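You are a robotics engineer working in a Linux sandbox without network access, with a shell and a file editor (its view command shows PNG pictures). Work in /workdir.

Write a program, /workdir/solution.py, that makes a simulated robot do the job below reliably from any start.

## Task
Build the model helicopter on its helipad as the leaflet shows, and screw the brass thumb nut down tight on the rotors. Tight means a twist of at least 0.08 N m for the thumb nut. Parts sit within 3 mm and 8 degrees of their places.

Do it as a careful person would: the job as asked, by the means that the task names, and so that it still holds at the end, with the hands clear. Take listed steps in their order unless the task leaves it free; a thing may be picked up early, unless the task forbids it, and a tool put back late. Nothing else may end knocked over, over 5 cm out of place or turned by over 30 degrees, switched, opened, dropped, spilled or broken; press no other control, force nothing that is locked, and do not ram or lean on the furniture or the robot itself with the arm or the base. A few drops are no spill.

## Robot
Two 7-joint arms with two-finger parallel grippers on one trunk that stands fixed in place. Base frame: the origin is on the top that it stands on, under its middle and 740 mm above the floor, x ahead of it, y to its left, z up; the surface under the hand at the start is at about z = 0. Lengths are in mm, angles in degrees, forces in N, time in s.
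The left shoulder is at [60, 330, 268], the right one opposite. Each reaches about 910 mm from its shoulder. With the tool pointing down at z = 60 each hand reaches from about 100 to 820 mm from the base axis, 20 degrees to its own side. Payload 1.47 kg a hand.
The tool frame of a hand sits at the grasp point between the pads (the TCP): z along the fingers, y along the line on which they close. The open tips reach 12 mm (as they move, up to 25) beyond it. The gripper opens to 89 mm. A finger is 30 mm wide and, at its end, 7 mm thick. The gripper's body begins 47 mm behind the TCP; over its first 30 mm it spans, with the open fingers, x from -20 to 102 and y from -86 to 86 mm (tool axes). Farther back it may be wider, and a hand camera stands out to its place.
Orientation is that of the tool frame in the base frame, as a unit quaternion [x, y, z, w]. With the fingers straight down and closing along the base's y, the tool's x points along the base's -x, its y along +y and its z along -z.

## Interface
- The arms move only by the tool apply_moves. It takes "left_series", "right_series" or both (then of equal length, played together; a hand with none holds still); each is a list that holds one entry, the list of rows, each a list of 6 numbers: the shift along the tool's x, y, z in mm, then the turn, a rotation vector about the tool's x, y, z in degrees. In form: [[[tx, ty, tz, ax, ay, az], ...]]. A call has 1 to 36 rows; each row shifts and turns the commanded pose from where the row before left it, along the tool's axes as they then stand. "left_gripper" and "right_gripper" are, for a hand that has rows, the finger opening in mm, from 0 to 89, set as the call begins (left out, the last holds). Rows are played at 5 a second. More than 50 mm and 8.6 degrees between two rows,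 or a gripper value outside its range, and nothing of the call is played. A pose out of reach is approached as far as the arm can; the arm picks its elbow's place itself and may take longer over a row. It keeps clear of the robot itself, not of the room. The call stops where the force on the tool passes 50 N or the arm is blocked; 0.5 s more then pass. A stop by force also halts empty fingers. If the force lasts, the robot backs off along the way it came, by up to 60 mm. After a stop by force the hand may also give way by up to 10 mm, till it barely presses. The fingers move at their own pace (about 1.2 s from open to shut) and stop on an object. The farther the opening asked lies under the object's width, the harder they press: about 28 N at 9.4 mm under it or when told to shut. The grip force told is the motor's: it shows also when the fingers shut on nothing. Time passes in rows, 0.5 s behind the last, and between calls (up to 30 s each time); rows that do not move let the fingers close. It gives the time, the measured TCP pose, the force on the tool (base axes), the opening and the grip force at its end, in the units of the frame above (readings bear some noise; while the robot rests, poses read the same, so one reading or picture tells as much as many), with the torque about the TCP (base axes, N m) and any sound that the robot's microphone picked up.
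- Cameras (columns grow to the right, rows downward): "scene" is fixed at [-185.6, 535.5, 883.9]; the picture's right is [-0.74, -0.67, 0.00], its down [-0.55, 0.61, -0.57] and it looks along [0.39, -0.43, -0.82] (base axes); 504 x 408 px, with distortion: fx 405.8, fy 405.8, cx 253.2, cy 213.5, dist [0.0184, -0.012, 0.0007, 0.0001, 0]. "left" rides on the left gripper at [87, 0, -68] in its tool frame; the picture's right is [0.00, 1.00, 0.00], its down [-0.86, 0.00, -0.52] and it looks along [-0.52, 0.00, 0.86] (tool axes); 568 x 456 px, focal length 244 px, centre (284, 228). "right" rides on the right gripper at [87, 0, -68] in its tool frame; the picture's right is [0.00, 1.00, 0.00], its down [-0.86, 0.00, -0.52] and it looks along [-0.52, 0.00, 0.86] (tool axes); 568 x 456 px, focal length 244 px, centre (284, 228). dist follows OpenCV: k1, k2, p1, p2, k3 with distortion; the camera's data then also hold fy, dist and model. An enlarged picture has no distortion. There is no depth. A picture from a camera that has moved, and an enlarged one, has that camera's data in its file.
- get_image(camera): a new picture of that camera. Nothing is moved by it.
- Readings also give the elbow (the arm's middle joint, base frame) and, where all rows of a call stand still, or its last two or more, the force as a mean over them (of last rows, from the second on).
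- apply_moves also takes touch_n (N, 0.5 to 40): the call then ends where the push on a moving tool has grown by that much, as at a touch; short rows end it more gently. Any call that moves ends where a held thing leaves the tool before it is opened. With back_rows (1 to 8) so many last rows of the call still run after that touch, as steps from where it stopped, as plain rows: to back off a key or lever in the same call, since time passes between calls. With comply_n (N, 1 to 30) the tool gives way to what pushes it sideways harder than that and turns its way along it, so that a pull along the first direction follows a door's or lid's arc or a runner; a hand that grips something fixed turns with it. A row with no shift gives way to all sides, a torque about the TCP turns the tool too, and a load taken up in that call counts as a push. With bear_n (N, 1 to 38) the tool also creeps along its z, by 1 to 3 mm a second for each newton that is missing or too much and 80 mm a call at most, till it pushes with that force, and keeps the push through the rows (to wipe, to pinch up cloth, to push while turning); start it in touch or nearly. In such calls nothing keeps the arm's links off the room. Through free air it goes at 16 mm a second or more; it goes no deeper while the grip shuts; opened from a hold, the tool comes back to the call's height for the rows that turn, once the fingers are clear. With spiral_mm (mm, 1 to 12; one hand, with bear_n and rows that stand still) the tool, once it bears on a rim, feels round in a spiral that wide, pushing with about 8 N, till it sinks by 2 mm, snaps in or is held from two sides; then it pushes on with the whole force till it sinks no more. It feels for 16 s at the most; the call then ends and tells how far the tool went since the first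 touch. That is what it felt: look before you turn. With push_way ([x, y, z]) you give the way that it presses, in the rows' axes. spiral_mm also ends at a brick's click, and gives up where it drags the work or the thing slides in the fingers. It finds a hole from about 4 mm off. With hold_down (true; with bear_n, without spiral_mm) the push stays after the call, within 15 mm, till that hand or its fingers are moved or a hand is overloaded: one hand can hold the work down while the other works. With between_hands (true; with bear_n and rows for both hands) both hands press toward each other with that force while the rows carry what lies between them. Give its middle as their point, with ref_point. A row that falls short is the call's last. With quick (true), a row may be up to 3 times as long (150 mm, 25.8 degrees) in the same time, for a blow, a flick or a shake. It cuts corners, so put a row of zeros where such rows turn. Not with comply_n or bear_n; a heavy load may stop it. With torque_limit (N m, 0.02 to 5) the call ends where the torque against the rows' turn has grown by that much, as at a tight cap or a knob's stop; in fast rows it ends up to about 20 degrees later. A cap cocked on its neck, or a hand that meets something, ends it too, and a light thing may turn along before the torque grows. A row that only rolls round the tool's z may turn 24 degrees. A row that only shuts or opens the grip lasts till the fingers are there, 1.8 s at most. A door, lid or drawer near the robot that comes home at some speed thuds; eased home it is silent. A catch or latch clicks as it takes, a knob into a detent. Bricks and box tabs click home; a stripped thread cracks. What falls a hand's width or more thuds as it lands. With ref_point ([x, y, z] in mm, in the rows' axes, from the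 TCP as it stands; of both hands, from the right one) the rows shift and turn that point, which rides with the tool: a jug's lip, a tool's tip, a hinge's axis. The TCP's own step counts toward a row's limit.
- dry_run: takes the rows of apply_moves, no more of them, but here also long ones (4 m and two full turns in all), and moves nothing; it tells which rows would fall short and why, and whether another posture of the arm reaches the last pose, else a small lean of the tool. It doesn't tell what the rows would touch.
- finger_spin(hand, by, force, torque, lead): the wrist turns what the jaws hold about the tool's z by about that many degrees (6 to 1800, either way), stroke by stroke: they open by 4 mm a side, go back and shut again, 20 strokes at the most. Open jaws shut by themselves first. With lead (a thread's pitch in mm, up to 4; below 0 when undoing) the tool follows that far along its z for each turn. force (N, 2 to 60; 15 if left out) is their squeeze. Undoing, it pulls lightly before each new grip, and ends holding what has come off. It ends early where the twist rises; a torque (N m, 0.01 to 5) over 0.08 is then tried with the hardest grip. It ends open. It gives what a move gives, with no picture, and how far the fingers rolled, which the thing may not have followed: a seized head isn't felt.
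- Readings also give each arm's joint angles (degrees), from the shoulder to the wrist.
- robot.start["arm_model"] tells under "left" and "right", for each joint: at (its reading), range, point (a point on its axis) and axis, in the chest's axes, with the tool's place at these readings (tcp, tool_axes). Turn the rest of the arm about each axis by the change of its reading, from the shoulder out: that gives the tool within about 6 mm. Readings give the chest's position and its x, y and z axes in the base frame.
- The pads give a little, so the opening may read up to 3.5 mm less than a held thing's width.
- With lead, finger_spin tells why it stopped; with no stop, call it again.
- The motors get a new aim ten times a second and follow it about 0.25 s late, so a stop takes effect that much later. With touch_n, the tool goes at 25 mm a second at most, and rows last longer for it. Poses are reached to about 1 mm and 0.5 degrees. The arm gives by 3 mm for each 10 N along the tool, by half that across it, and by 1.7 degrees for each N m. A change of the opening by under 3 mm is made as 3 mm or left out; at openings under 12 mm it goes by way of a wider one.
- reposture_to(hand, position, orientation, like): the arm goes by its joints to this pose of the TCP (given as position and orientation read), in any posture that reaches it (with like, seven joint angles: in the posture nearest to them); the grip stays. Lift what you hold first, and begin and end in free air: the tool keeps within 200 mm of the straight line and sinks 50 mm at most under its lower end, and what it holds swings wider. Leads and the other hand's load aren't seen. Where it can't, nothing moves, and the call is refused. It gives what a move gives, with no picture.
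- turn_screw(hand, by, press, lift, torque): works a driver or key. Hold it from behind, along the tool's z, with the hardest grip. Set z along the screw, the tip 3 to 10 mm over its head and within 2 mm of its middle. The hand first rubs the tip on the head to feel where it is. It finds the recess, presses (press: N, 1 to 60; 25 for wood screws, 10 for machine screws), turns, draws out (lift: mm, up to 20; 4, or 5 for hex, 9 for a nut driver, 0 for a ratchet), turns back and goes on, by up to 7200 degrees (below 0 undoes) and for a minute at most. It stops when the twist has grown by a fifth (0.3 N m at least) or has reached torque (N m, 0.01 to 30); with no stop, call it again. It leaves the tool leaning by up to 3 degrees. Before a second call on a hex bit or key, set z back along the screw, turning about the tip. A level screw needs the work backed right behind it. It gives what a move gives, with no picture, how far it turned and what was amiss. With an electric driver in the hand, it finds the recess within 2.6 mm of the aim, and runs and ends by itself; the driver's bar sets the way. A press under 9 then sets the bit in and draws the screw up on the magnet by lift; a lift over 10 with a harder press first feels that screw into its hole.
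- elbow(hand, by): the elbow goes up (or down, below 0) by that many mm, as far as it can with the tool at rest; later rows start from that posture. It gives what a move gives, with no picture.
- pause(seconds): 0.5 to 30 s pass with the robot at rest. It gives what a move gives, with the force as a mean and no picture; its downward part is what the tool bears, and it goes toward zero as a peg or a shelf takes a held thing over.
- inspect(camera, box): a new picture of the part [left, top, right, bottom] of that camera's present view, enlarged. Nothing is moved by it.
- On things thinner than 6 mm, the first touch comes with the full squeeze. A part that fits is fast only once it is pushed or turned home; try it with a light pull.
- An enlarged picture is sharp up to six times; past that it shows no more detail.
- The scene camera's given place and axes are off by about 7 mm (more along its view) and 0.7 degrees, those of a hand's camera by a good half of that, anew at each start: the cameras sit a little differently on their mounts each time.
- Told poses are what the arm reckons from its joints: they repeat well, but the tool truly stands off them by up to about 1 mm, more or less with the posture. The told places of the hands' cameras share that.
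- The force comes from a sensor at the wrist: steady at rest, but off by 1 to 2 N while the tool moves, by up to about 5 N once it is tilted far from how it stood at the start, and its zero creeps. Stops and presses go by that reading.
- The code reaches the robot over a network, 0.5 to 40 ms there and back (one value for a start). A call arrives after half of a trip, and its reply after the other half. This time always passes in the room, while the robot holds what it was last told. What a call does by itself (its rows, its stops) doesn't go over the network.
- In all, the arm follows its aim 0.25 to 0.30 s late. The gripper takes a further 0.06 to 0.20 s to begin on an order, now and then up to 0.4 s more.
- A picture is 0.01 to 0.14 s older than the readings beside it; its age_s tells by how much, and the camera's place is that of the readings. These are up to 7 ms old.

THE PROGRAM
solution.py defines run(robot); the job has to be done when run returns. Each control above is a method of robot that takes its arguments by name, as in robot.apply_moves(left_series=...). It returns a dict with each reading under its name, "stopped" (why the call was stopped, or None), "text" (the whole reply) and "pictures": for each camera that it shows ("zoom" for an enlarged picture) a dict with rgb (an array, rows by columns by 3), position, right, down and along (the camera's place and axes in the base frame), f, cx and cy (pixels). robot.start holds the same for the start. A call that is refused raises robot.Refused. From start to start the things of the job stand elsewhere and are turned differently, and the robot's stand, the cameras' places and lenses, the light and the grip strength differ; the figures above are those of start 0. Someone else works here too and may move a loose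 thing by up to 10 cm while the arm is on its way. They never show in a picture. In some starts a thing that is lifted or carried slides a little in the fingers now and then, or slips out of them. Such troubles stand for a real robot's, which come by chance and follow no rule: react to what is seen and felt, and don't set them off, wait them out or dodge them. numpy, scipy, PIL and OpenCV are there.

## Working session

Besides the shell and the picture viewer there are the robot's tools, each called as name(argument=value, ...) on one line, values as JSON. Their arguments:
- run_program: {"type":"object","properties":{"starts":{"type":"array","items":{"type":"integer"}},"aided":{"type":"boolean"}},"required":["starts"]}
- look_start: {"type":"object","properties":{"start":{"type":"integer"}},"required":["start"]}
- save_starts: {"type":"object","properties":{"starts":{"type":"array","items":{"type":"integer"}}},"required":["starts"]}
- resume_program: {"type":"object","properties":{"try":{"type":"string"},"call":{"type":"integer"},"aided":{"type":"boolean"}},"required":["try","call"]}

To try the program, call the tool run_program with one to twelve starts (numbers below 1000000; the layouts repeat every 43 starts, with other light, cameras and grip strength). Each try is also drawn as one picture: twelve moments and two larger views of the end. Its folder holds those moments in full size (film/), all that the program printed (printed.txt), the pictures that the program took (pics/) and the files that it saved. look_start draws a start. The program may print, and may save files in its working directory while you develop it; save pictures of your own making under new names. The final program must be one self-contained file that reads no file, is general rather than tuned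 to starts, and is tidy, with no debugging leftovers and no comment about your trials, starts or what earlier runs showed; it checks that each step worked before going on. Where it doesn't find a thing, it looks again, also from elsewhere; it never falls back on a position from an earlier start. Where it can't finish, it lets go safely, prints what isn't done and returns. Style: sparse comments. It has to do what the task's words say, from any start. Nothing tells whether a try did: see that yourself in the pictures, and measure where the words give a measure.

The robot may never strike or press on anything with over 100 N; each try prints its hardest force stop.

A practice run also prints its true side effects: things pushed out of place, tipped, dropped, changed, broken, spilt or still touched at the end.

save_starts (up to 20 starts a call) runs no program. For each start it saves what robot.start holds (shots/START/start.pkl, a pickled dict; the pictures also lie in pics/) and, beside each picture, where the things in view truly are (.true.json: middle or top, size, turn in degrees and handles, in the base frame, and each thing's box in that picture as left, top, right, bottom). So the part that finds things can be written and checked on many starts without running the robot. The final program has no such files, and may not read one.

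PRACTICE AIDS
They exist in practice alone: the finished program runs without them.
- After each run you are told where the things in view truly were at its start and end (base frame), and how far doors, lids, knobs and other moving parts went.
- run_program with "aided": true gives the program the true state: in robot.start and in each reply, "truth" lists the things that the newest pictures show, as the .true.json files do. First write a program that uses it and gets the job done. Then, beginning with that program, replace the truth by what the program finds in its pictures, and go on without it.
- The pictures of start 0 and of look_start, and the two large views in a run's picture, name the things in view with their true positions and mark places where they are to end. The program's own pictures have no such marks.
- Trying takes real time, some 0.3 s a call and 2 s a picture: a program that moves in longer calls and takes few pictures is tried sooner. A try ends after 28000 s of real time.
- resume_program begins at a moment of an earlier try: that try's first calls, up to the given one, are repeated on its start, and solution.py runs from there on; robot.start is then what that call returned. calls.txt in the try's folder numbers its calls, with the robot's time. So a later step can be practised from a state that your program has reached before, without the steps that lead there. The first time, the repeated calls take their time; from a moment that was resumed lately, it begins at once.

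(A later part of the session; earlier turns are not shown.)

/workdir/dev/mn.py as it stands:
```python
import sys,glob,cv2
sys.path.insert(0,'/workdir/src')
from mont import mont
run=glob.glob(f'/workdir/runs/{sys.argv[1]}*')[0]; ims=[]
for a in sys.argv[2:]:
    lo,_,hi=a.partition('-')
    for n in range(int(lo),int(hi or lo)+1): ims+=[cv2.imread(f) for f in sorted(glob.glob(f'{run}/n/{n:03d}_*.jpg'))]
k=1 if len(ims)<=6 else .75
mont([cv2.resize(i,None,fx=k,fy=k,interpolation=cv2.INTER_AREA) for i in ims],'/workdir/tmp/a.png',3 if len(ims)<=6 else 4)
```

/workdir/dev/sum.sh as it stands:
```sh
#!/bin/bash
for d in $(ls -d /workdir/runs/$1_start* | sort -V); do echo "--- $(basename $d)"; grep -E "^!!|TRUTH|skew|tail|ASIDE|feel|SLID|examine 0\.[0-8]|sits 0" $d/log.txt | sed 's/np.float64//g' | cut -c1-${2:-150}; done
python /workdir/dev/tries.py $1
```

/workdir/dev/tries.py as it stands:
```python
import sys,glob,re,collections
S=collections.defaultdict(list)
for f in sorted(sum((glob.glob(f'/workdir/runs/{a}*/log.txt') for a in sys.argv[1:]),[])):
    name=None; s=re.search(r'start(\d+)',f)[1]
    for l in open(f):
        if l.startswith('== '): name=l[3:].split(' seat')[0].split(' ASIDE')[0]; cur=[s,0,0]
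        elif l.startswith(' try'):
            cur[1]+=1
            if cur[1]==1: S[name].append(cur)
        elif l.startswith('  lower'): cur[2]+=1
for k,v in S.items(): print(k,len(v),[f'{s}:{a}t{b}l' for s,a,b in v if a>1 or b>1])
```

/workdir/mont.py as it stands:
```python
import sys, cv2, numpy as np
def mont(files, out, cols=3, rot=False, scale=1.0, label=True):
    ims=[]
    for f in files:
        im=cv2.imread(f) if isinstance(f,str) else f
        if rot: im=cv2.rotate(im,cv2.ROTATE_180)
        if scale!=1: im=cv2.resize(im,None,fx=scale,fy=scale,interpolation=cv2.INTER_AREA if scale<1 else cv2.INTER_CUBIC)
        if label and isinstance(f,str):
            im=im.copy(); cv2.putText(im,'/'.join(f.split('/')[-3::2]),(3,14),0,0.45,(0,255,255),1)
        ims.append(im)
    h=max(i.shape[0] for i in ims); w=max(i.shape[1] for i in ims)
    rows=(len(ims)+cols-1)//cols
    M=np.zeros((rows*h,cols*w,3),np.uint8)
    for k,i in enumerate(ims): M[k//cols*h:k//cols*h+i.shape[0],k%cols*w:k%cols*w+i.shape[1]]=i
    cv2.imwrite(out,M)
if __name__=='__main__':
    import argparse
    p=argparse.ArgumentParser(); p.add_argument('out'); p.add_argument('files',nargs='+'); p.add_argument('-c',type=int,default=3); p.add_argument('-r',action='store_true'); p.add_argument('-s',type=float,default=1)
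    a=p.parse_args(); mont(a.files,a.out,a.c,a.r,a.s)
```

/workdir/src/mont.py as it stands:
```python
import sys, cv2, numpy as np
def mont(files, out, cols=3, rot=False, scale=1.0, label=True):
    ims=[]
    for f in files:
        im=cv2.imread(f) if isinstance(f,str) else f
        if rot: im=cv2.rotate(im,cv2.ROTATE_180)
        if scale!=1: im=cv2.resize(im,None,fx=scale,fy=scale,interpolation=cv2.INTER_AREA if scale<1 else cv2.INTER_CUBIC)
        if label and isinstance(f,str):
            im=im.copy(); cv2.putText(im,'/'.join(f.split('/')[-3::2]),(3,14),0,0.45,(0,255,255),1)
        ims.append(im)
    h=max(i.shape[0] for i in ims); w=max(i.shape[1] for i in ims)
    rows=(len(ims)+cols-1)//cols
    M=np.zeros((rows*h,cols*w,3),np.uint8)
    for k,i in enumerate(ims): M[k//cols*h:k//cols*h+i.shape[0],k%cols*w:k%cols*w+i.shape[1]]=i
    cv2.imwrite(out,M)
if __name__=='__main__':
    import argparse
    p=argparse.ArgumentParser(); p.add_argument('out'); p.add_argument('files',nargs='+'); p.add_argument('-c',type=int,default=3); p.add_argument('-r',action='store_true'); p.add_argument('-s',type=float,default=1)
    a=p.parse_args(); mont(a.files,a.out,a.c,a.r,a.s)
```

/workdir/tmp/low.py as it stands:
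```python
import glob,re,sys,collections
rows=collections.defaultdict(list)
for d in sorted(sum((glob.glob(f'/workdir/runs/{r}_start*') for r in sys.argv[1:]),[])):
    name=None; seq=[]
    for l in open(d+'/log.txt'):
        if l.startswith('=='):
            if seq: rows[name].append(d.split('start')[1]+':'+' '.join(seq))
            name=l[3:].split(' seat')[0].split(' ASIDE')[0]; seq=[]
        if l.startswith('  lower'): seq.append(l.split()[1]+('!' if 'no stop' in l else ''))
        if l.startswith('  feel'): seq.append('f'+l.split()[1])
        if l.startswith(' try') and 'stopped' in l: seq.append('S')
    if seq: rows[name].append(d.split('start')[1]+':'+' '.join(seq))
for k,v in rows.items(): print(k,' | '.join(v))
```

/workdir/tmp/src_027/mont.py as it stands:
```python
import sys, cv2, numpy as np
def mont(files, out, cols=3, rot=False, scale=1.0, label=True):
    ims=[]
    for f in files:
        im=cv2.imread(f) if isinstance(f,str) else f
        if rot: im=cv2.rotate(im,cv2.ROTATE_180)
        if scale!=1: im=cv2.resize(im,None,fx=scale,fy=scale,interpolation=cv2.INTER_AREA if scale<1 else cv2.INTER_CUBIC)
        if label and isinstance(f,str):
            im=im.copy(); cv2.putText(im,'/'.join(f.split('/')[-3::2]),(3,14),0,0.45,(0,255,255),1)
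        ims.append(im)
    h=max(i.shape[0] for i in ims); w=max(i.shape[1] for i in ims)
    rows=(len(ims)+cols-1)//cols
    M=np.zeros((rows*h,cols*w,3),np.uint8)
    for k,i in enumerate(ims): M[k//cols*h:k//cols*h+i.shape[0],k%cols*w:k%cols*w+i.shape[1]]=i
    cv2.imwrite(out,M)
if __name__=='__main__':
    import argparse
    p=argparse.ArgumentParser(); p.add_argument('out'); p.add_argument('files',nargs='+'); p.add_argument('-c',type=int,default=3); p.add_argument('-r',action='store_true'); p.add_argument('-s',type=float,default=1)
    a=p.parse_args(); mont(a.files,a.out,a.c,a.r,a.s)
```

run_program(starts=[12,15,16,18,19,20], aided=true)

```text
start 12: the program ran to its end; ended at 799 s after 526 calls; force stops 0; side effects: none; picture: runs/037_start12/film.png
truly, at the start (base frame, mm): helipad middle [229.0, -56.0, 37.0], turned -102.0 degrees; landing gear middle [160.0, 229.0, 16.0], turned -29.0 degrees; cabin middle [302.0, 328.0, 63.0], turned -169.0 degrees; canopy middle [193.0, -387.0, 21.0], turned -179.0 degrees; tail boom middle [371.0, 177.0, 23.0], turned -180.0 degrees; tail fin middle [152.0, -362.0, 25.0], turned 10.0 degrees; engine cowl middle [423.0, -80.0, 16.0], turned 94.0 degrees; rotor middle [349.0, -25.0, 15.0], turned -90.0 degrees; rotor middle [335.0, -326.0, 15.0], turned 93.0 degrees; rotor spacer middle [257.0, 210.0, 14.0], turned 81.0 degrees; thumb nut middle [279.0, -380.0, 15.0], turned -33.0 degrees; tray middle [160.0, -810.0, 15.0], turned -90.0 degrees; dabber middle [170.0, -960.0, 30.0], turned -90.0 degrees; helicopter leaflet middle [556.0, -45.0, 133.0], turned -90.0 degrees; helicopter project board middle [285.0, -45.0, 6.0], turned -90.0 degrees
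truly, at the end (base frame, mm): helipad middle [229.0, -56.0, 37.0], turned -102.0 degrees; landing gear middle [219.0, -105.0, 34.0], turned 78.0 degrees; cabin middle [218.0, -108.0, 96.0], turned -101.0 degrees; canopy middle [209.0, -154.0, 70.0], turned -101.0 degrees; tail boom middle [239.0, -9.0, 77.0], turned -102.0 degrees; tail fin middle [250.0, 44.0, 97.0], turned -102.0 degrees; engine cowl middle [220.0, -102.0, 91.0], turned -101.0 degrees; rotor middle [219.0, -105.0, 106.0], turned -100.0 degrees; rotor middle [219.0, -105.0, 132.0], turned 77.0 degrees; thumb nut middle [219.0, -105.0, 146.0], turned -107.0 degrees
The helicopter is built and its nut is tight.

start 15: the program ran to its end; ended at 691 s after 461 calls; force stops 0; side effects: none; picture: runs/037_start15/film.png
truly, at the start (base frame, mm): helipad middle [256.0, -119.0, 37.0], turned -89.0 degrees; landing gear middle [219.0, 114.0, 16.0], turned 14.0 degrees; cabin middle [338.0, 233.0, 63.0], turned 94.0 degrees; canopy middle [212.0, -467.0, 21.0], turned -12.0 degrees; tail boom middle [205.0, 212.0, 20.0], turned -14.0 degrees; tail fin middle [361.0, -494.0, 25.0], turned 133.0 degrees; engine cowl middle [302.0, -397.0, 16.0], turned 129.0 degrees; rotor middle [389.0, -96.0, 15.0], turned -89.0 degrees; rotor middle [440.0, -316.0, 15.0], turned -108.0 degrees; rotor spacer middle [399.0, 45.0, 14.0], turned 122.0 degrees; thumb nut middle [360.0, -384.0, 15.0], turned 91.0 degrees; helicopter leaflet middle [604.0, -65.0, 133.0], turned -92.0 degrees; helicopter project board middle [324.0, -117.0, 6.0], turned -89.0 degrees
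truly, at the end (base frame, mm): helipad middle [256.0, -119.0, 37.0], turned -89.0 degrees; landing gear middle [257.0, -169.0, 34.0], turned -88.0 degrees; cabin middle [258.0, -172.0, 96.0], turned -88.0 degrees; canopy middle [259.0, -219.0, 70.0], turned -88.0 degrees; tail boom middle [254.0, -70.0, 77.0], turned -89.0 degrees; tail fin middle [253.0, -16.0, 97.0], turned -88.0 degrees; engine cowl middle [257.0, -165.0, 91.0], turned -88.0 degrees; rotor middle [257.0, -169.0, 106.0], turned 91.0 degrees; rotor middle [257.0, -169.0, 132.0], turned -87.0 degrees; thumb nut middle [257.0, -169.0, 146.0], turned -23.0 degrees
The helicopter is built and its nut is tight.

start 16: the program ran to its end; ended at 802 s after 564 calls; force stops 0; side effects: none; picture: runs/037_start16/film.png
truly, at the start (base frame, mm): helipad middle [201.0, 65.0, 35.0], turned -118.0 degrees; landing gear middle [218.0, 301.0, 16.0], turned 51.0 degrees; cabin middle [315.0, 357.0, 63.0], turned -90.0 degrees; canopy middle [184.0, -191.0, 18.0], turned -94.0 degrees; tail boom middle [433.0, 369.0, 23.0], turned 78.0 degrees; tail fin middle [242.0, -119.0, 25.0], turned 104.0 degrees; engine cowl middle [297.0, -286.0, 16.0], turned -126.0 degrees; rotor middle [395.0, 130.0, 15.0], turned -79.0 degrees; rotor middle [457.0, -125.0, 15.0], turned 92.0 degrees; rotor spacer middle [484.0, 228.0, 6.0], turned 66.0 degrees; thumb nut middle [357.0, -224.0, 15.0], turned -165.0 degrees; helicopter project board middle [335.0, 55.0, 6.0], turned -90.0 degrees; helicopter leaflet middle [608.0, 41.0, 133.0], turned -89.0 degrees
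truly, at the end (base frame, mm): helipad middle [200.0, 65.0, 35.0], turned -118.0 degrees; landing gear middle [177.0, 21.0, 31.0], turned 62.0 degrees; cabin middle [172.0, 18.0, 93.0], turned -117.0 degrees; canopy middle [152.0, -23.0, 65.0], turned -117.0 degrees; tail boom middle [220.0, 109.0, 77.0], turned -118.0 degrees; tail fin middle [244.0, 156.0, 99.0], turned -118.0 degrees; engine cowl middle [175.0, 25.0, 88.0], turned -117.0 degrees; rotor middle [172.0, 21.0, 103.0], turned 63.0 degrees; rotor middle [170.0, 21.0, 129.0], turned -117.0 degrees; thumb nut middle [170.0, 21.0, 143.0], turned 124.0 degrees
the cabin doesn't go on; trying again
The helicopter is built and its nut is tight.

start 18: the program ran to its end; ended at 777 s after 505 calls; force stops 0; side effects: none; picture: runs/037_start18/film.png
truly, at the start (base frame, mm): helipad middle [199.0, 50.0, 37.0], turned -70.0 degrees; landing gear middle [274.0, 294.0, 16.0], turned -30.0 degrees; cabin middle [287.0, 434.0, 63.0], turned 91.0 degrees; canopy middle [287.0, -147.0, 21.0], turned 54.0 degrees; tail boom middle [479.0, 398.0, 20.0], turned -11.0 degrees; tail fin middle [230.0, -259.0, 25.0], turned -95.0 degrees; engine cowl middle [385.0, -77.0, 16.0], turned 28.0 degrees; rotor middle [399.0, 79.0, 15.0], turned -91.0 degrees; rotor middle [430.0, -269.0, 15.0], turned -106.0 degrees; rotor spacer middle [233.0, 378.0, 14.0], turned -30.0 degrees; thumb nut middle [335.0, -285.0, 15.0], turned 44.0 degrees; helicopter leaflet middle [599.0, -72.0, 133.0], turned -90.0 degrees; helicopter project board middle [334.0, 60.0, 6.0], turned -91.0 degrees
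truly, at the end (base frame, mm): helipad middle [199.0, 50.0, 37.0], turned -70.0 degrees; landing gear middle [216.0, 3.0, 34.0], turned -71.0 degrees; cabin middle [217.0, 0.0, 96.0], turned -69.0 degrees; canopy middle [234.0, -44.0, 70.0], turned -70.0 degrees; tail boom middle [182.0, 96.0, 77.0], turned -70.0 degrees; tail fin middle [164.0, 147.0, 97.0], turned -70.0 degrees; engine cowl middle [215.0, 6.0, 91.0], turned -71.0 degrees; rotor middle [216.0, 3.0, 106.0], turned 110.0 degrees; rotor middle [216.0, 3.0, 132.0], turned 110.0 degrees; thumb nut middle [216.0, 3.0, 146.0], turned -25.0 degrees
The helicopter is built and its nut is tight.

start 19: the program ran to its end; ended at 1133 s after 825 calls; force stops 0; side effects: none; picture: runs/037_start19/film.png
truly, at the start (base frame, mm): helipad middle [190.0, -94.0, 37.0], turned -106.0 degrees; landing gear middle [391.0, 104.0, 16.0], turned 73.0 degrees; cabin middle [245.0, 236.0, 63.0], turned -52.0 degrees; canopy middle [223.0, -478.0, 21.0], turned 88.0 degrees; tail boom middle [396.0, 239.0, 20.0], turned 169.0 degrees; tail fin middle [211.0, -402.0, 25.0], turned -60.0 degrees; engine cowl middle [402.0, -265.0, 16.0], turned -166.0 degrees; rotor middle [388.0, -74.0, 15.0], turned -86.0 degrees; rotor middle [388.0, -423.0, 15.0], turned 173.0 degrees; rotor spacer middle [454.0, 27.0, 14.0], turned 91.0 degrees; thumb nut middle [453.0, -347.0, 15.0], turned -53.0 degrees; helicopter leaflet middle [617.0, -86.0, 133.0], turned -90.0 degrees; helicopter project board middle [324.0, -99.0, 6.0], turned -86.0 degrees
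truly, at the end (base frame, mm): helipad middle [190.0, -94.0, 37.0], turned -106.0 degrees; landing gear middle [177.0, -142.0, 33.0], turned 74.0 degrees; cabin middle [176.0, -145.0, 96.0], turned -105.0 degrees; canopy middle [164.0, -190.0, 69.0], turned -105.0 degrees; tail boom middle [203.0, -46.0, 77.0], turned -106.0 degrees; tail fin middle [218.0, 6.0, 97.0], turned -106.0 degrees; engine cowl middle [178.0, -138.0, 91.0], turned -105.0 degrees; rotor middle [177.0, -142.0, 106.0], turned 77.0 degrees; rotor middle [177.0, -142.0, 132.0], turned 76.0 degrees; thumb nut middle [176.0, -142.0, 146.0], turned -71.0 degrees
the left arm was stopped: stopped (left hand): the held thing left the tool; the commanded pose is now the mea; trying again
the gear didn't come up with the hand; trying again
the gear didn't come up with the hand; trying again
the left arm was stopped: stopped (left hand): the held thing left the tool; the commanded pose is now the mea; trying again
the right arm was stopped: stopped (right hand): the held thing left the tool; the commanded pose is now the m; trying again
the second rotor isn't where it was; trying again
the right arm was stopped: stopped (right hand): the held thing left the tool; the commanded pose is now the m; trying again
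the nut didn't come up with the hand; trying again
The helicopter is built and its nut is tight.

start 20: the program ran to its end; ended at 1548 s after 1003 calls; force stops 0; side effects: none; picture: runs/037_start20/film.png
truly, at the start (base frame, mm): helipad middle [197.0, -43.0, 37.0], turned -90.0 degrees; landing gear middle [159.0, 235.0, 16.0], turned -60.0 degrees; cabin middle [255.0, 364.0, 60.0], turned -40.0 degrees; canopy middle [182.0, -216.0, 21.0], turned 9.0 degrees; tail boom middle [373.0, 278.0, 22.0], turned 86.0 degrees; tail fin middle [134.0, -236.0, 25.0], turned 139.0 degrees; engine cowl middle [314.0, -243.0, 16.0], turned 98.0 degrees; rotor middle [339.0, 35.0, 15.0], turned 78.0 degrees; rotor middle [399.0, -348.0, 15.0], turned 82.0 degrees; rotor spacer middle [282.0, 244.0, 14.0], turned 72.0 degrees; thumb nut middle [401.0, -71.0, 15.0], turned -175.0 degrees; helicopter leaflet middle [539.0, 114.0, 133.0], turned -90.0 degrees; helicopter project board middle [265.0, -42.0, 6.0], turned -90.0 degrees
truly, at the end (base frame, mm): helipad middle [197.0, -43.0, 37.0], turned -90.0 degrees; landing gear middle [196.0, -93.0, 34.0], turned -90.0 degrees; cabin middle [197.0, -95.0, 96.0], turned -89.0 degrees; canopy middle [198.0, -142.0, 70.0], turned -88.0 degrees; tail boom middle [196.0, 6.0, 77.0], turned -91.0 degrees; tail fin middle [197.0, 61.0, 97.0], turned -91.0 degrees; engine cowl middle [197.0, -89.0, 91.0], turned -88.0 degrees; rotor middle [196.0, -92.0, 106.0], turned -88.0 degrees; rotor middle [197.0, -92.0, 132.0], turned 91.0 degrees; thumb nut middle [197.0, -92.0, 146.0], turned 101.0 degrees
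the right arm was stopped: stopped (right hand): the held thing left the tool; the commanded pose is now the m; trying again
the right hand was held up: stopped in row 4 (right hand): the held thing left the tool; the commanded pose is; trying again
the fin has slipped out; trying again
no way to take hold of the fin; trying again
no way to take hold of the fin; trying again
no way to take hold of the fin; trying again
the fin isn't in the fingers as meant; trying again
the fin isn't in the fingers as meant; trying again
the fin isn't in the fingers as meant; trying again
The helicopter is built and its nut is tight.
```

```bash
cd /workdir; dev/sum.sh 037 190 | grep -v feel; python tmp/low.py 037
```

```text
--- 037_start12
#35 SLID 0.72 canopy s0.95 c0.80 n186 d[-0.  -1.2  0.2] r[-5.6 -0.4 -4.3]
== fin ASIDE l c127/80 w14+16 lean 20>20 s8 d-3.0 at [ 150.2 -362.9    8. ] 320.5
skew [(0.4), (-2.2)]
skew [(1.1), (-1.2)]
tail 0.1
TRUTH 10 gear 0.2/0; cabin 0.5/1; canopy 0.6/1; boom 1.1/0; fin 1.4/0; cowl 1.3/1; rotor 0.7/2; d rotor 0.8/-1; spacer 1.3/0; nut 0.6/0 clock 799.3
--- 037_start15
#9 sits 0.98 gear s0.70 c0.71 n430 d[-0.2 -0.1  0.2] r[ 0.  -0.4  0.3]
#78 sits 0.95 spacer s0.67 c0.74 n136 d[ 0.1 -0.   0.4] r[-0.   0.1 -0.2]
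skew [(-1.6), (0.2)]
skew [(-0.4), (2.0)]
tail -0.9
TRUTH 10 gear 0.3/1; cabin 0.9/1; canopy 0.8/1; boom 1.1/0; fin 0.7/1; cowl 0.4/1; rotor 0.4/0; d rotor 0.5/2; spacer 0.5/0; nut 0.5/0 clock 690.7
--- 037_start16
#15 SLID 0.51 cabin s0.90 c0.70 n292 d[ 0.   0.  -1.2] r[-0.1 -3.3 -0.1]
!! the cabin doesn't go on
#33 SLID 0.62 boom s0.96 c0.41 n121 d[ 0.2  0.1 -0.9] r[0.1 3.7 0. ]
#45 SLID 0.37 canopy s0.93 c0.78 n201 d[ 1.2  0.3 -0.1] r[ 4.7 -4.2 -0.8]
#54 SLID 0.61 cowl s0.87 c0.63 n182 d[-0.6  0.2 -1.6] r[-0.5  1.   0.6]
#76 SLID 0.82 rotor s0.92 c0.64 n175 d[-0.2 -0.2  1.7] r[0.3 2.2 1.6]
#111 sits 0.98 rotor s0.75 c0.56 n430 [0.75, 0.76] d[-0.2  0.2  0.2] r[-0.2 -0.  -0.4]
skew [(-0.3), (-0.3)]
#116 sits 0.82 rotor s0.60 c0.54 n414 [0.44, 0.77] d[ 0.1 -0.1  0.2] r[0.2 0.5 0.6]
skew [(-0.3), (0.8)]
tail -1.5
tail -0.0
TRUTH 10 gear 0.9/0; cabin 1.2/1; canopy 1.5/1; boom 1.0/0; fin 0.2/0; cowl 1.1/1; rotor 0.9/1; d rotor 1.1/1; spacer 1.0/0; nut 1.9/0 clock 801.6
--- 037_start18
#71 examine 0.66 spacer s0.52 c0.97 n152 [0.0, 0.68] at [ 560.8 -277.5   91. ] tilt 94
#104 sits 0.96 rotor s0.78 c0.41 n437 [0.77, 0.8] d[0.2 0.1 0.4] r[-0.2  0.1 -0.9]
skew [(-0.9), (-1.1)]
skew [(0.5), (0.4)]
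tail -0.8
TRUTH 9 gear 0.4/-1; cabin 0.6/1; canopy 1.8/0; boom 0.9/0; fin 0.6/0; cowl 0.9/-1; rotor 0.7/0; d rotor 0.9/0; nut 0.9/0 clock 776.9
--- 037_start19
!! the left arm was stopped: stopped (left hand): the held thing left the tool; the commanded pose is now the measured one
#5 sits 0.38 gear s0.09 c0.76 n869 [0.07, 0.11] d[ 0.4 -0.2  0.6] r[0.  0.7 0. ]
!! the gear didn't come up with the hand
#11 sits 0.33 gear s0.05 c0.76 n856 [0.05, 0.04] d[ 0.   0.1 -0. ] r[-0.1  0.   0.5]
!! the gear didn't come up with the hand
#17 sits 0.27 gear s0.05 c0.56 n849 [0.05, 0.04] d[ 0.  -0.4 -0.1] r[ 0.4  0.1 -0.1]
#22 SLID 0.29 gear s0.84 c0.68 n360 d[-0.3  0.2 -3.1] r[ 0.1 -1.5 -0.2]
!! the left arm was stopped: stopped (left hand): the held thing left the tool; the commanded pose is now the measured one
== canopy ASIDE r c42/20 w42+16 lean 20>11 s0 d3.0 at [ 222.4 -479.7    8. ] 355.2
#68 SLID 0.59 cowl s0.88 c0.55 n166 d[-0.2  0.  -1.6] r[-0.3  1.3  0.2]
!! the right arm was stopped: stopped (right hand): the held thing left the tool; the commanded pose is now the measured one
#77 examine 0.54 fin s0.46 c0.66 n120 [0.43, 0.5] at [388.   67.8  32. ] tilt 51
== fin ASIDE r c53/25 w14+16 lean 30>21 s-0 d6.7 at [388.3  67.9  18.8] 581.0
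!! the second rotor isn't where it was
!! the right arm was stopped: stopped (right hand): the held thing left the tool; the commanded pose is now the measured one
== nut ASIDE r c225/54 w26+16 lean 40>74 s-11 d0.7 at [ 353. -265.   21.] 825.5
!! the nut didn't come up with the hand
== nut ASIDE r c229/54 w26+16 lean 40>75 s-11 d0.7 at [ 351.8 -278.8   21. ] 849.9
skew [(0.8), (0.2)]
skew [(2.5), (1.9)]
tail -0.1
TRUTH 10 gear 1.1/0; boom 1.3/0; fin 0.8/0; cowl 1.0/1; rotor 1.1/3; d rotor 1.2/2; spacer 1.2/0; nut 0.5/0; cabin 0.9/1; canopy 1.8/1 clock 1133.4
--- 037_start20
!! the right arm was stopped: stopped (right hand): the held thing left the tool; the commanded pose is now the measured one
== gear ASIDE r c172/60 w6+16 lean 32>71 s0 d3.8 at [103.8 154.5  19.3] 137.7
!! the right hand was held up: stopped in row 4 (right hand): the held thing left the tool; the commanded pose is now the measured one
#18 examine 0.36 cabin s0.12 c0.80 n1163 [0.03, 0.23] at [ 108.5 -640.4   77.9] tilt 29
#20 examine 0.37 cabin s0.20 c0.56 n1152 [0.18, 0.22] at [488.9 284.5  60.6] tilt 25
#21 examine 0.53 cabin s0.29 c0.83 n555 [0.09, 0.62] at [ 193.6 -621.2   51.6] tilt 162
#48 SLID 0.66 canopy s0.84 c0.54 n256 d[ 1.6 -0.1 -1.2] r[0.4 0.5 0.8]
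!! the fin has slipped out
#68 sits 0.23 fin s0.17 c0.00 n316 [0.11, 0.23] d[-0.4  0.1 -0.5] r[-0.3 -0.4  2.1]
#69 examine 0.21 fin s0.16 c0.00 n189 [0.14, 0.17] at [196.8  58.3  41.7] tilt 0
!! no way to take hold of the fin
#74 sits 0.35 fin s0.35 c0.01 n346 [0.3, 0.4] d[0.5 0.3 5. ] r[-0.1 -0.8  2.5]
!! no way to take hold of the fin
#79 sits 0.40 fin s0.34 c0.00 n348 [0.31, 0.36] d[-0.5  0.2  0.9] r[-0.6 -1.6 -1.9]
!! no way to take hold of the fin
#84 sits 0.36 fin s0.35 c0.00 n347 [0.3, 0.4] d[0.4 0.3 5. ] r[-0.1 -1.1  2.5]
== fin ASIDE r c208/103 w30+16 lean 15>71 s-0 d-0.8 at [376.2  63.6  17.1] 816.8
!! the fin isn't in the fingers as meant
== fin ASIDE l c213/103 w30+16 lean 15>71 s-0 d-0.8 at [370.8  61.2  17.1] 846.5
!! the fin isn't in the fingers as meant
== fin ASIDE r c210/103 w30+16 lean 15>71 s-0 d-0.8 at [361.8  59.4  17.1] 882.4
!! the fin isn't in the fingers as meant
== fin ASIDE l c222/92 w30+16 lean 10>73 s4 d1.5 at [354.8  57.7  17.1] 916.3
== fin ASIDE r c195/52 w30+16 lean 2>73 s4 d1.5 at [245.2 158.6  17.1] 967.5
#107 SLID 0.75 fin s0.91 c0.27 n149 d[ 0.8  0.  -3.6] r[-0.1  0.8  0.3]
#120 SLID 0.40 rotor s0.94 c0.30 n174 d[0.9 0.  0.3] r[-0.6  0.2  4. ]
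#126 examine 0.56 spacer s0.33 c0.96 n290 [0.27, 0.4] at [510.4 262.8   6.6] tilt 70
#128 examine 0.58 spacer s0.25 c0.96 n247 [0.29, 0.2] at [567.2 238.3   7.9] tilt 90
#129 examine 0.75 spacer s0.47 c0.93 n266 [0.64, 0.35] at [509.8 319.7   8. ] tilt 95
#130 examine 0.51 spacer s0.28 c0.78 n279 [0.14, 0.45] at [ 296.8 -604.1    9.4] tilt 53
#136 SLID 0.69 spacer s0.89 c0.24 n116 d[-0.4  0.   2.3] r[0.1 0.  0. ]
#141 sits 0.90 spacer s0.60 c0.80 n133 d[-0.1  0.5  0.7] r[ 0.  -0.  -0.8]
#146 SLID 0.36 second rotor s0.92 c0.50 n178 d[1.  0.1 0.7] r[-0.2 -0.6  4.1]
#164 sits 0.97 rotor s0.75 c0.53 n413 [0.72, 0.78] d[-0.1  0.3  0.4] r[-0.6  0.   0. ]
skew [(0.0), (-0.4)]
skew [(1.7), (1.2)]
tail 0.5
TRUTH 10 gear 0.8/0; cabin 1.3/1; canopy 2.0/2; boom 1.3/-1; fin 0.9/-1; cowl 0.6/2; rotor 1.4/2; d rotor 1.5/1; spacer 1.4/0; nut 1.5/0 clock 1547.8
gear 6 []
cabin 7 ['12:2t2l', '15:2t2l', '16:8t8l']
boom 6 ['16:3t3l', '19:4t4l', '20:3t3l']
canopy 6 []
cowl 6 []
fin 6 ['18:3t3l']
rotor 6 []
spacer 6 ['20:1t3l']
second rotor 6 ['20:2t2l']
nut 6 []
gear 12:0.5 | 15:0.4 | 16:0.5 | 18:0.3 | 19:1.0 | 20:0.6
cabin 12:8.8 0.5 | 15:8.7 0.6 | 16:8.2 8.6 8.4 9.3 9.5 10.1 10.4 10.6 | 16:0.5 | 18:1.1 | 19:0.4 | 20:0.7
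boom 12:0.7 | 15:0.2 | 16:7.0 7.6 0.0 | 18:0.3 | 19:7.8 9.3 9.0 0.4 | 20:7.7 7.4 0.4
canopy 12:0.4! | 15:0.4 | 16:0.9 | 18:-0.1! | 19:0.6 | 20:-0.2!
cowl 12:0.3 | 15:54.4 f0.3 | 16:0.6 | 18:53.8 f-0.0 | 19:0.6 | 20:1.0
fin 12:-0.9! | 15:-0.5! | 16:-0.0! | 18:7.1 8.0 -0.4 | 19:-0.4! | 20:0.4
rotor 12:0.0 | 15:0.3 | 16:-0.1 | 18:0.2 | 19:0.7 | 20:0.5
spacer 12:0.3 | 15:1.2 | 16:0.3 | 18:0.6 | 19:0.4 | 20:2.1 2.1 1.7
second rotor 12:12.2 f0.2 | 15:0.1 | 16:0.0 | 18:12.2 f-0.3 | 19:-0.2 | 20:26.4 12.4 f0.1
nut 12:-0.8 | 15:0.2 | 16:-0.2 | 18:0.3 | 19:0.2 | 20:0.9
```

```bash
cd /workdir && sed -n '15,62p' runs/037_start16/log.txt | cut -c1-130; echo; sed -n '3,42p' runs/037_start19/log.txt | cut -c1-130
```

```text
#9 sits 1.08 gear s0.78 c0.80 n430 d[ 0.2 -0.2  0.4] r[ 0.2  0.6 -0.1]
checkpoint gear 123.8 cpu 22
== cabin seat r c29/10 w44+16 lean 10>13 s-0 d11.2 at [313.3 357.5   8. ] 123.8
#10 follow cabin s0.89 c0.84 n540 d[ 1.7 -1.1  0. ] r[-0.  0.  0.]
#11 follow cabin s0.87 c0.70 n481 d[-0. -0.  0.] r[0. 0. 0.]
grip cabin [-0.6 -0.9  0. ] 43.9 44
#12 gripped cabin s0.90 c0.53 n265 d[0.  0.4 0. ] r[0.1 0.2 0. ]
#13 held cabin s0.90 c0.75 n263 d[ 0.  -0.1 -0. ] r[-0.  -0.  -0.2]
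#14 pad  s0.95 c0.00 n97 d[1.  0.8 0.2] r[0.  0.2 0. ]
#15 SLID 0.51 cabin s0.90 c0.70 n292 d[ 0.   0.  -1.2] r[-0.1 -3.3 -0.1]
#16 pad  s0.93 c0.00 n346 [0.96, 0.92] d[-0.5 -1.  -0. ] r[ 0.1 -0.  -0. ]
 try 0 [0.3 0.  0. ] None
  lower 8.2 [ 0.2 -0.1 -0.6] [-0.7 -0. ] stopped in row 3
#17 held cabin s0.90 c0.75 n292 d[-0. -0. -0.] r[0.  0.1 0.1]
#18 pad  s0.93 c0.00 n583 [0.96, 0.92, 0.93] d[-0.1  0.   0. ] r[0. 0. 0.]
 try 1 [ 0.4  0.1 -0. ] None
  lower 8.6 [ 0.3 -0.7  0.3] [-0.6 -0.4] stopped in row 4
 try 2 [ 0.7 -0.8 -0. ] None
  lower 8.4 [-0.1  0.1 -1. ] [-0.6  1. ] stopped in row 4
 try 3 [ 1.   0.3 -0. ] None
  lower 9.3 [ 0.4 -1.3  0. ] [-1.8 -1.1] stopped in row 3
 try 4 [-0.1 -0.4 -0. ] None
  lower 9.5 [-0.3 -0.7  0.6] [-0.9  0.6] stopped in row 3
 try 5 [-0.4  0.2 -0. ] None
  lower 10.1 [-0.3 -0.1  0.6] [0.1 0.5] stopped in row 3
 try 6 [0.2 0.9 0. ] None
  lower 10.4 [-0.1  0.3  0.4] [-1.5 -0.5] stopped in row 3
 try 7 [-0.2  0.7  0. ] None
  lower 10.6 [-0.5 -0.3  0.7] [-0.4 -0.6] stopped in row 3
!! the cabin doesn't go on
#19 examine 1.18 cabin s0.87 c0.87 n1206 [0.88, 0.86] at [ 343.8 -115.1   63. ] tilt 0
== cabin seat l c18/10 w44+16 lean 10>12 s-0 d11.2 at [ 343.8 -115.1    8. ] 202.4
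#20 follow cabin s0.88 c0.95 n538 d[0.3 0.6 0. ] r[0.  0.  0.1]
#21 follow cabin s0.79 c0.92 n490 d[0.1 0.3 0. ] r[-0.  0.  0.]
grip cabin [-1.1 -0.1 -0.1] 43.9 44
#22 gripped cabin s0.91 c0.84 n284 d[0.  0.2 0.8] r[0.3 0.1 0.1]
#23 held cabin s0.87 c0.48 n285 d[-0.1 -0.1  0.1] r[-0.2  0.  -0.1]
#24 pad  s0.96 c0.00 n115 d[-0.2  0.4  0.7] r[ 0. -0.  0.]
#25 held cabin s0.90 c0.36 n285 d[-0.   0.   0.1] r[0.  0.1 0. ]
#26 pad  s0.95 c0.00 n369 [0.96, 0.95] d[-0.1 -0.4 -0. ] r[ 0. -0. -0.]
 try 0 [-0.5 -0.2  0. ] None
  lower 0.5 [0.  0.1 0.6] [ 0.1 -0.1] stopped in row 6
#27 pad  s0.94 c0.00 n389 d[ 0.1  0.6 -0. ] r[0.1 0.  0. ]
#28 sits 1.15 cabin s0.91 c0.61 n535 d[-0.1 -0.3  0.7] r[0.2 0.2 0.1]
checkpoint cabin 244.9 cpu 27
#29 examine 1.05 boom s0.81 c0.79 n787 [0.84, 0.79] at [432.3 368.4  23. ] tilt 2
== boom seat l c16/2 w22+16 lean 2>4 s0 d6.0 at [432.3 368.   11. ] 254.2
#30 follow boom s0.91 c0.81 n311 d[-0. -1.  0.] r[-0.  0. -0.]

== gear seat l c6/1 w54+16 lean 0>0 s0 d4.5 at [389.7 104.2   8. ] 75.7
#1 follow gear s0.80 c0.62 n459 d[ 0.4 -0.4  0. ] r[ 0.   0.  -0.1]
#2 follow gear s0.81 c0.71 n403 d[ 0.1 -0.3  0. ] r[0.  0.  0.1]
grip gear [-0.6  1.   0.7] 54.0 54
#3 gripped gear s0.79 c0.65 n352 d[ 0.1  0.5 -0.6] r[0.5 0.1 0.4]
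!! the left arm was stopped: stopped (left hand): the held thing left the tool; the commanded pose is now the measured one
#4 pad  s0.81 c0.00 n1516 [0.87, 0.77] d[ 0.2  0.3 -0.1] r[0.  0.2 0. ]
#5 sits 0.38 gear s0.09 c0.76 n869 [0.07, 0.11] d[ 0.4 -0.2  0.6] r[0.  0.7 0. ]
#6 examine 1.12 gear s0.85 c0.74 n882 [0.87, 0.82] at [ 189.2 -162.8   33. ] tilt 0
== gear seat l c41/20 w56+16 lean 0>0 s0 d1.5 at [ 189.2 -162.8   25.5] 125.4
#7 follow gear s0.78 c0.86 n430 d[ 0.6 -0.6  0. ] r[-0.   0.   0.1]
#8 follow gear s0.70 c0.85 n382 d[ 0.1 -0.5  0. ] r[-0.   0.  -0.2]
grip gear [-0.4  0.3 -0.7] 56.0 56
#9 gripped gear s0.70 c0.79 n359 d[-0.4  0.2  0.4] r[ 0.3  0.4 -0.1]
!! the gear didn't come up with the hand
#10 pad  s0.82 c0.00 n1582 [0.8, 0.86] d[ 0.9 -0.1 -0.1] r[ 0.  -0.   0.1]
#11 sits 0.33 gear s0.05 c0.76 n856 [0.05, 0.04] d[ 0.   0.1 -0. ] r[-0.1  0.   0.5]
#12 examine 1.11 gear s0.84 c0.88 n740 [0.91, 0.78] at [ 225.5 -189.9   24.7] tilt 21
== gear seat l c42/18 w54+16 lean 21>0 s0 d3.0 at [ 223.  -189.1   17.6] 161.3
#13 follow gear s0.88 c0.81 n452 d[0.3 0.7 0. ] r[-0. -0. -0.]
#14 follow gear s0.86 c0.83 n403 d[-0.1 -0.2  0. ] r[-0. -0. -0.]
grip gear [-0.5  0.8  0.1] 54.0 54
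#15 gripped gear s0.86 c0.85 n353 d[ 0.3  0.4 -0.1] r[-0.   0.2  0.2]
!! the gear didn't come up with the hand
#16 pad  s0.86 c0.00 n1680 [0.87, 0.86] d[0.4 0.4 0.2] r[-0.1  0.  -0. ]
#17 sits 0.27 gear s0.05 c0.56 n849 [0.05, 0.04] d[ 0.  -0.4 -0.1] r[ 0.4  0.1 -0.1]
#18 examine 1.08 gear s0.83 c0.84 n899 [0.81, 0.85] at [ 222.4 -205.5   24.8] tilt 21
== gear seat l c56/31 w54+16 lean 11>10 s-0 d1.5 at [ 219.9 -204.4   17.8] 202.3
#19 follow gear s0.83 c0.68 n466 d[-0.2 -0.2 -0. ] r[0.  0.  0.1]
#20 follow gear s0.72 c0.47 n409 d[-0.1 -0.   0. ] r[ 0.   0.  -0.1]
grip gear [-0.4  0.3 -0.6] 54.0 54
#21 gripped gear s0.76 c0.47 n349 d[0.2 0.2 0.2] r[-0.2  0.1 -0.1]
#22 SLID 0.29 gear s0.84 c0.68 n360 d[-0.3  0.2 -3.1] r[ 0.1 -1.5 -0.2]
#23 pad  s0.95 c0.00 n825 d[ 0.8 -0.7 -0.3] r[-0.   0.1 -0. ]
#24 held gear s0.81 c0.75 n363 d[-0.  0.  0.] r[ 0.1 -0.2  0.2]
#25 pad  s0.94 c0.00 n1615 [0.95, 0.93] d[ 0.2 -0.1  0.1] r[ 0.   0.1 -0. ]
 try 0 [-0.1 -0.1 -0. ] None
  lower 1.0 [-0.7  0.1  0.7] [-0.2  0.2] stopped in row 9
#26 pad  s0.94 c0.00 n1177 d[-0.4  0.4 -0. ] r[ 0.1 -0.   0. ]
#27 sits 1.20 gear s0.88 c0.87 n417 d[0.3 0.  0.3] r[-0.1 -0.2  0.1]
```

```bash
cd /workdir && grep -n "== fin" runs/037_start20/log.txt | head -1; awk '/== fin/{f=1} f{print} /checkpoint fin/{exit}' runs/037_start20/log.txt | grep -v " pad \| boom boom" | cut -c1-130; python dev/mn.py 037_start20 71 86 88 89 95 97
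```

```text
100:== fin seat l c105/69 w30+16 lean 10>10 s11 d4.5 at [ 132.6 -233.1    8. ] 555.7
== fin seat l c105/69 w30+16 lean 10>10 s11 d4.5 at [ 132.6 -233.1    8. ] 555.7
#63 follow fin s0.92 c0.63 n183 d[ 1.6 -1.8 -0. ] r[-0.   0.  -0.1]
#64 follow fin s0.92 c0.61 n188 d[-0.2  0.1 -0. ] r[-0.   0.  -0.1]
grip fin [-0.2 -0.3 -0.6] 28.8 29.7
#65 gripped fin s0.83 c0.56 n167 d[0.3 0.3 0.1] r[ 1.9  0.4 -0.1]
!! the fin has slipped out
#68 sits 0.23 fin s0.17 c0.00 n316 [0.11, 0.23] d[-0.4  0.1 -0.5] r[-0.3 -0.4  2.1]
#69 examine 0.21 fin s0.16 c0.00 n189 [0.14, 0.17] at [196.8  58.3  41.7] tilt 0
#70 survey fin s0.83 c0.64 n405 [0.92, 0.76] at [370.6  79.7  14. ] tilt 101
#71 examine 1.10 fin s0.85 c0.67 n408 [0.81, 0.89] at [371.7  79.1  14. ] tilt 101
!! no way to take hold of the fin
#74 sits 0.35 fin s0.35 c0.01 n346 [0.3, 0.4] d[0.5 0.3 5. ] r[-0.1 -0.8  2.5]
#75 survey fin s0.86 c0.59 n437 [0.93, 0.8] at [370.3  79.7  14. ] tilt 101
#76 examine 1.01 fin s0.75 c0.67 n417 [0.8, 0.71] at [371.6  79.2  14. ] tilt 101
!! no way to take hold of the fin
#79 sits 0.40 fin s0.34 c0.00 n348 [0.31, 0.36] d[-0.5  0.2  0.9] r[-0.6 -1.6 -1.9]
#80 survey fin s0.76 c0.63 n418 [0.78, 0.74] at [371.2  80.   14. ] tilt 101
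#81 examine 1.10 fin s0.85 c0.68 n408 [0.82, 0.88] at [371.7  79.   14. ] tilt 101
!! no way to take hold of the fin
#84 sits 0.36 fin s0.35 c0.00 n347 [0.3, 0.4] d[0.4 0.3 5. ] r[-0.1 -1.1  2.5]
#85 survey fin s0.83 c0.64 n405 [0.92, 0.76] at [370.7  79.7  14. ] tilt 101
#86 examine 1.10 fin s0.85 c0.67 n408 [0.82, 0.88] at [371.7  79.2  14. ] tilt 101
== fin ASIDE r c208/103 w30+16 lean 15>71 s-0 d-0.8 at [376.2  63.6  17.1] 816.8
#87 follow fin s0.87 c0.64 n204 d[ 0.2 -0.8  0. ] r[-0.   0.   0.2]
#88 follow fin s0.88 c0.57 n192 d[0.  0.2 0. ] r[-0.   0.  -0.2]
grip fin [-0.4  0.1  0.2] 15.2 29.7
!! the fin isn't in the fingers as meant
#89 examine 1.10 fin s0.84 c0.70 n398 [0.82, 0.85] at [369.4  77.3  14. ] tilt 101
== fin ASIDE l c213/103 w30+16 lean 15>71 s-0 d-0.8 at [370.8  61.2  17.1] 846.5
#90 follow fin s0.86 c0.55 n199 d[-1.3  0.6 -0. ] r[ 0.  -0.  -0.1]
#91 follow fin s0.85 c0.47 n194 d[-0.2 -0.1 -0. ] r[ 0.  0. -0.]
grip fin [1.4 0.2 0.2] 16.7 29.7
!! the fin isn't in the fingers as meant
#92 examine 1.10 fin s0.87 c0.58 n409 [0.87, 0.88] at [363.   75.6  14. ] tilt 101
== fin ASIDE r c210/103 w30+16 lean 15>71 s-0 d-0.8 at [361.8  59.4  17.1] 882.4
#93 follow fin s0.89 c0.71 n193 d[ 0.8 -1.8  0. ] r[-0.   0.   0.4]
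#94 follow fin s0.84 c0.61 n180 d[ 0.1 -0.3  0. ] r[-0.   0.  -0.1]
grip fin [ 0.4 -0.3 -0.5] 11.5 29.7
!! the fin isn't in the fingers as meant
#95 examine 1.09 fin s0.83 c0.67 n378 [0.83, 0.84] at [358.8  73.4  14. ] tilt 101
== fin ASIDE l c222/92 w30+16 lean 10>73 s4 d1.5 at [354.8  57.7  17.1] 916.3
#96 follow fin s0.81 c0.50 n191 d[-1.2  0.6 -0. ] r[ 0.  -0.  -0.2]
#97 follow fin s0.83 c0.44 n186 d[-0.   0.3 -0. ] r[ 0.  -0.   0.1]
grip fin [ 0.4  0.5 -0.1] 30.1 29.7
#98 gripped fin s0.64 c0.47 n160 d[ 0.5 -0.5 -0.3] r[ 7.5  0.6 -3.2]
#99 examine 1.13 fin s0.89 c0.62 n370 [0.89, 0.9] at [236.2 145.2  14. ] tilt 101
== fin ASIDE r c195/52 w30+16 lean 2>73 s4 d1.5 at [245.2 158.6  17.1] 967.5
#100 follow fin s0.85 c0.58 n188 d[ 1.1 -0.8  0. ] r[-0.  -0.   0.2]
#101 follow fin s0.93 c0.45 n189 d[0.1 0.1 0. ] r[-0.  -0.  -0.2]
grip fin [-0.   0.5  0.7] 29.4 29.7
#102 gripped fin s0.89 c0.42 n171 d[-0.4  0.5  0.2] r[-0.1  0.6  0. ]
#103 examine 1.18 fin s0.91 c0.73 n377 [0.91, 0.91] at [ 293.8 -327.1   24.5] tilt 0
== fin seat l c15/1 w14+16 lean 0>0 s0 d4.5 at [ 293.8 -327.1    8. ] 1022.4
#104 follow fin s0.91 c0.39 n180 d[ 0.3  0.8 -0. ] r[ 0.  -0.  -0.2]
#105 follow fin s0.89 c0.43 n179 d[-0.3 -0.2 -0. ] r[ 0.   0.  -0.1]
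grip fin [ 0.8  0.1 -0.4] 13.9 14
#106 gripped fin s0.92 c0.44 n149 d[ 0.3 -0.5 -0.1] r[-0.1 -0.3 -0.6]
#107 SLID 0.75 fin s0.91 c0.27 n149 d[ 0.8  0.  -3.6] r[-0.1  0.8  0.3]
#110 held fin s0.93 c0.20 n149 d[-0.  0.  0.] r[ 0.1 -0.1 -0. ]
 try 0 [0.2 0.1 0. ] None
  lower 0.4 [-0.1  0.6  0.5] [-0.  -0.7] stopped in row 5
#115 sits 1.09 fin s0.95 c0.26 n165 d[ 0.  -0.2 -0.2] r[-0.1 -0.2 -0. ]
checkpoint fin 1059.5 cpu 290
```

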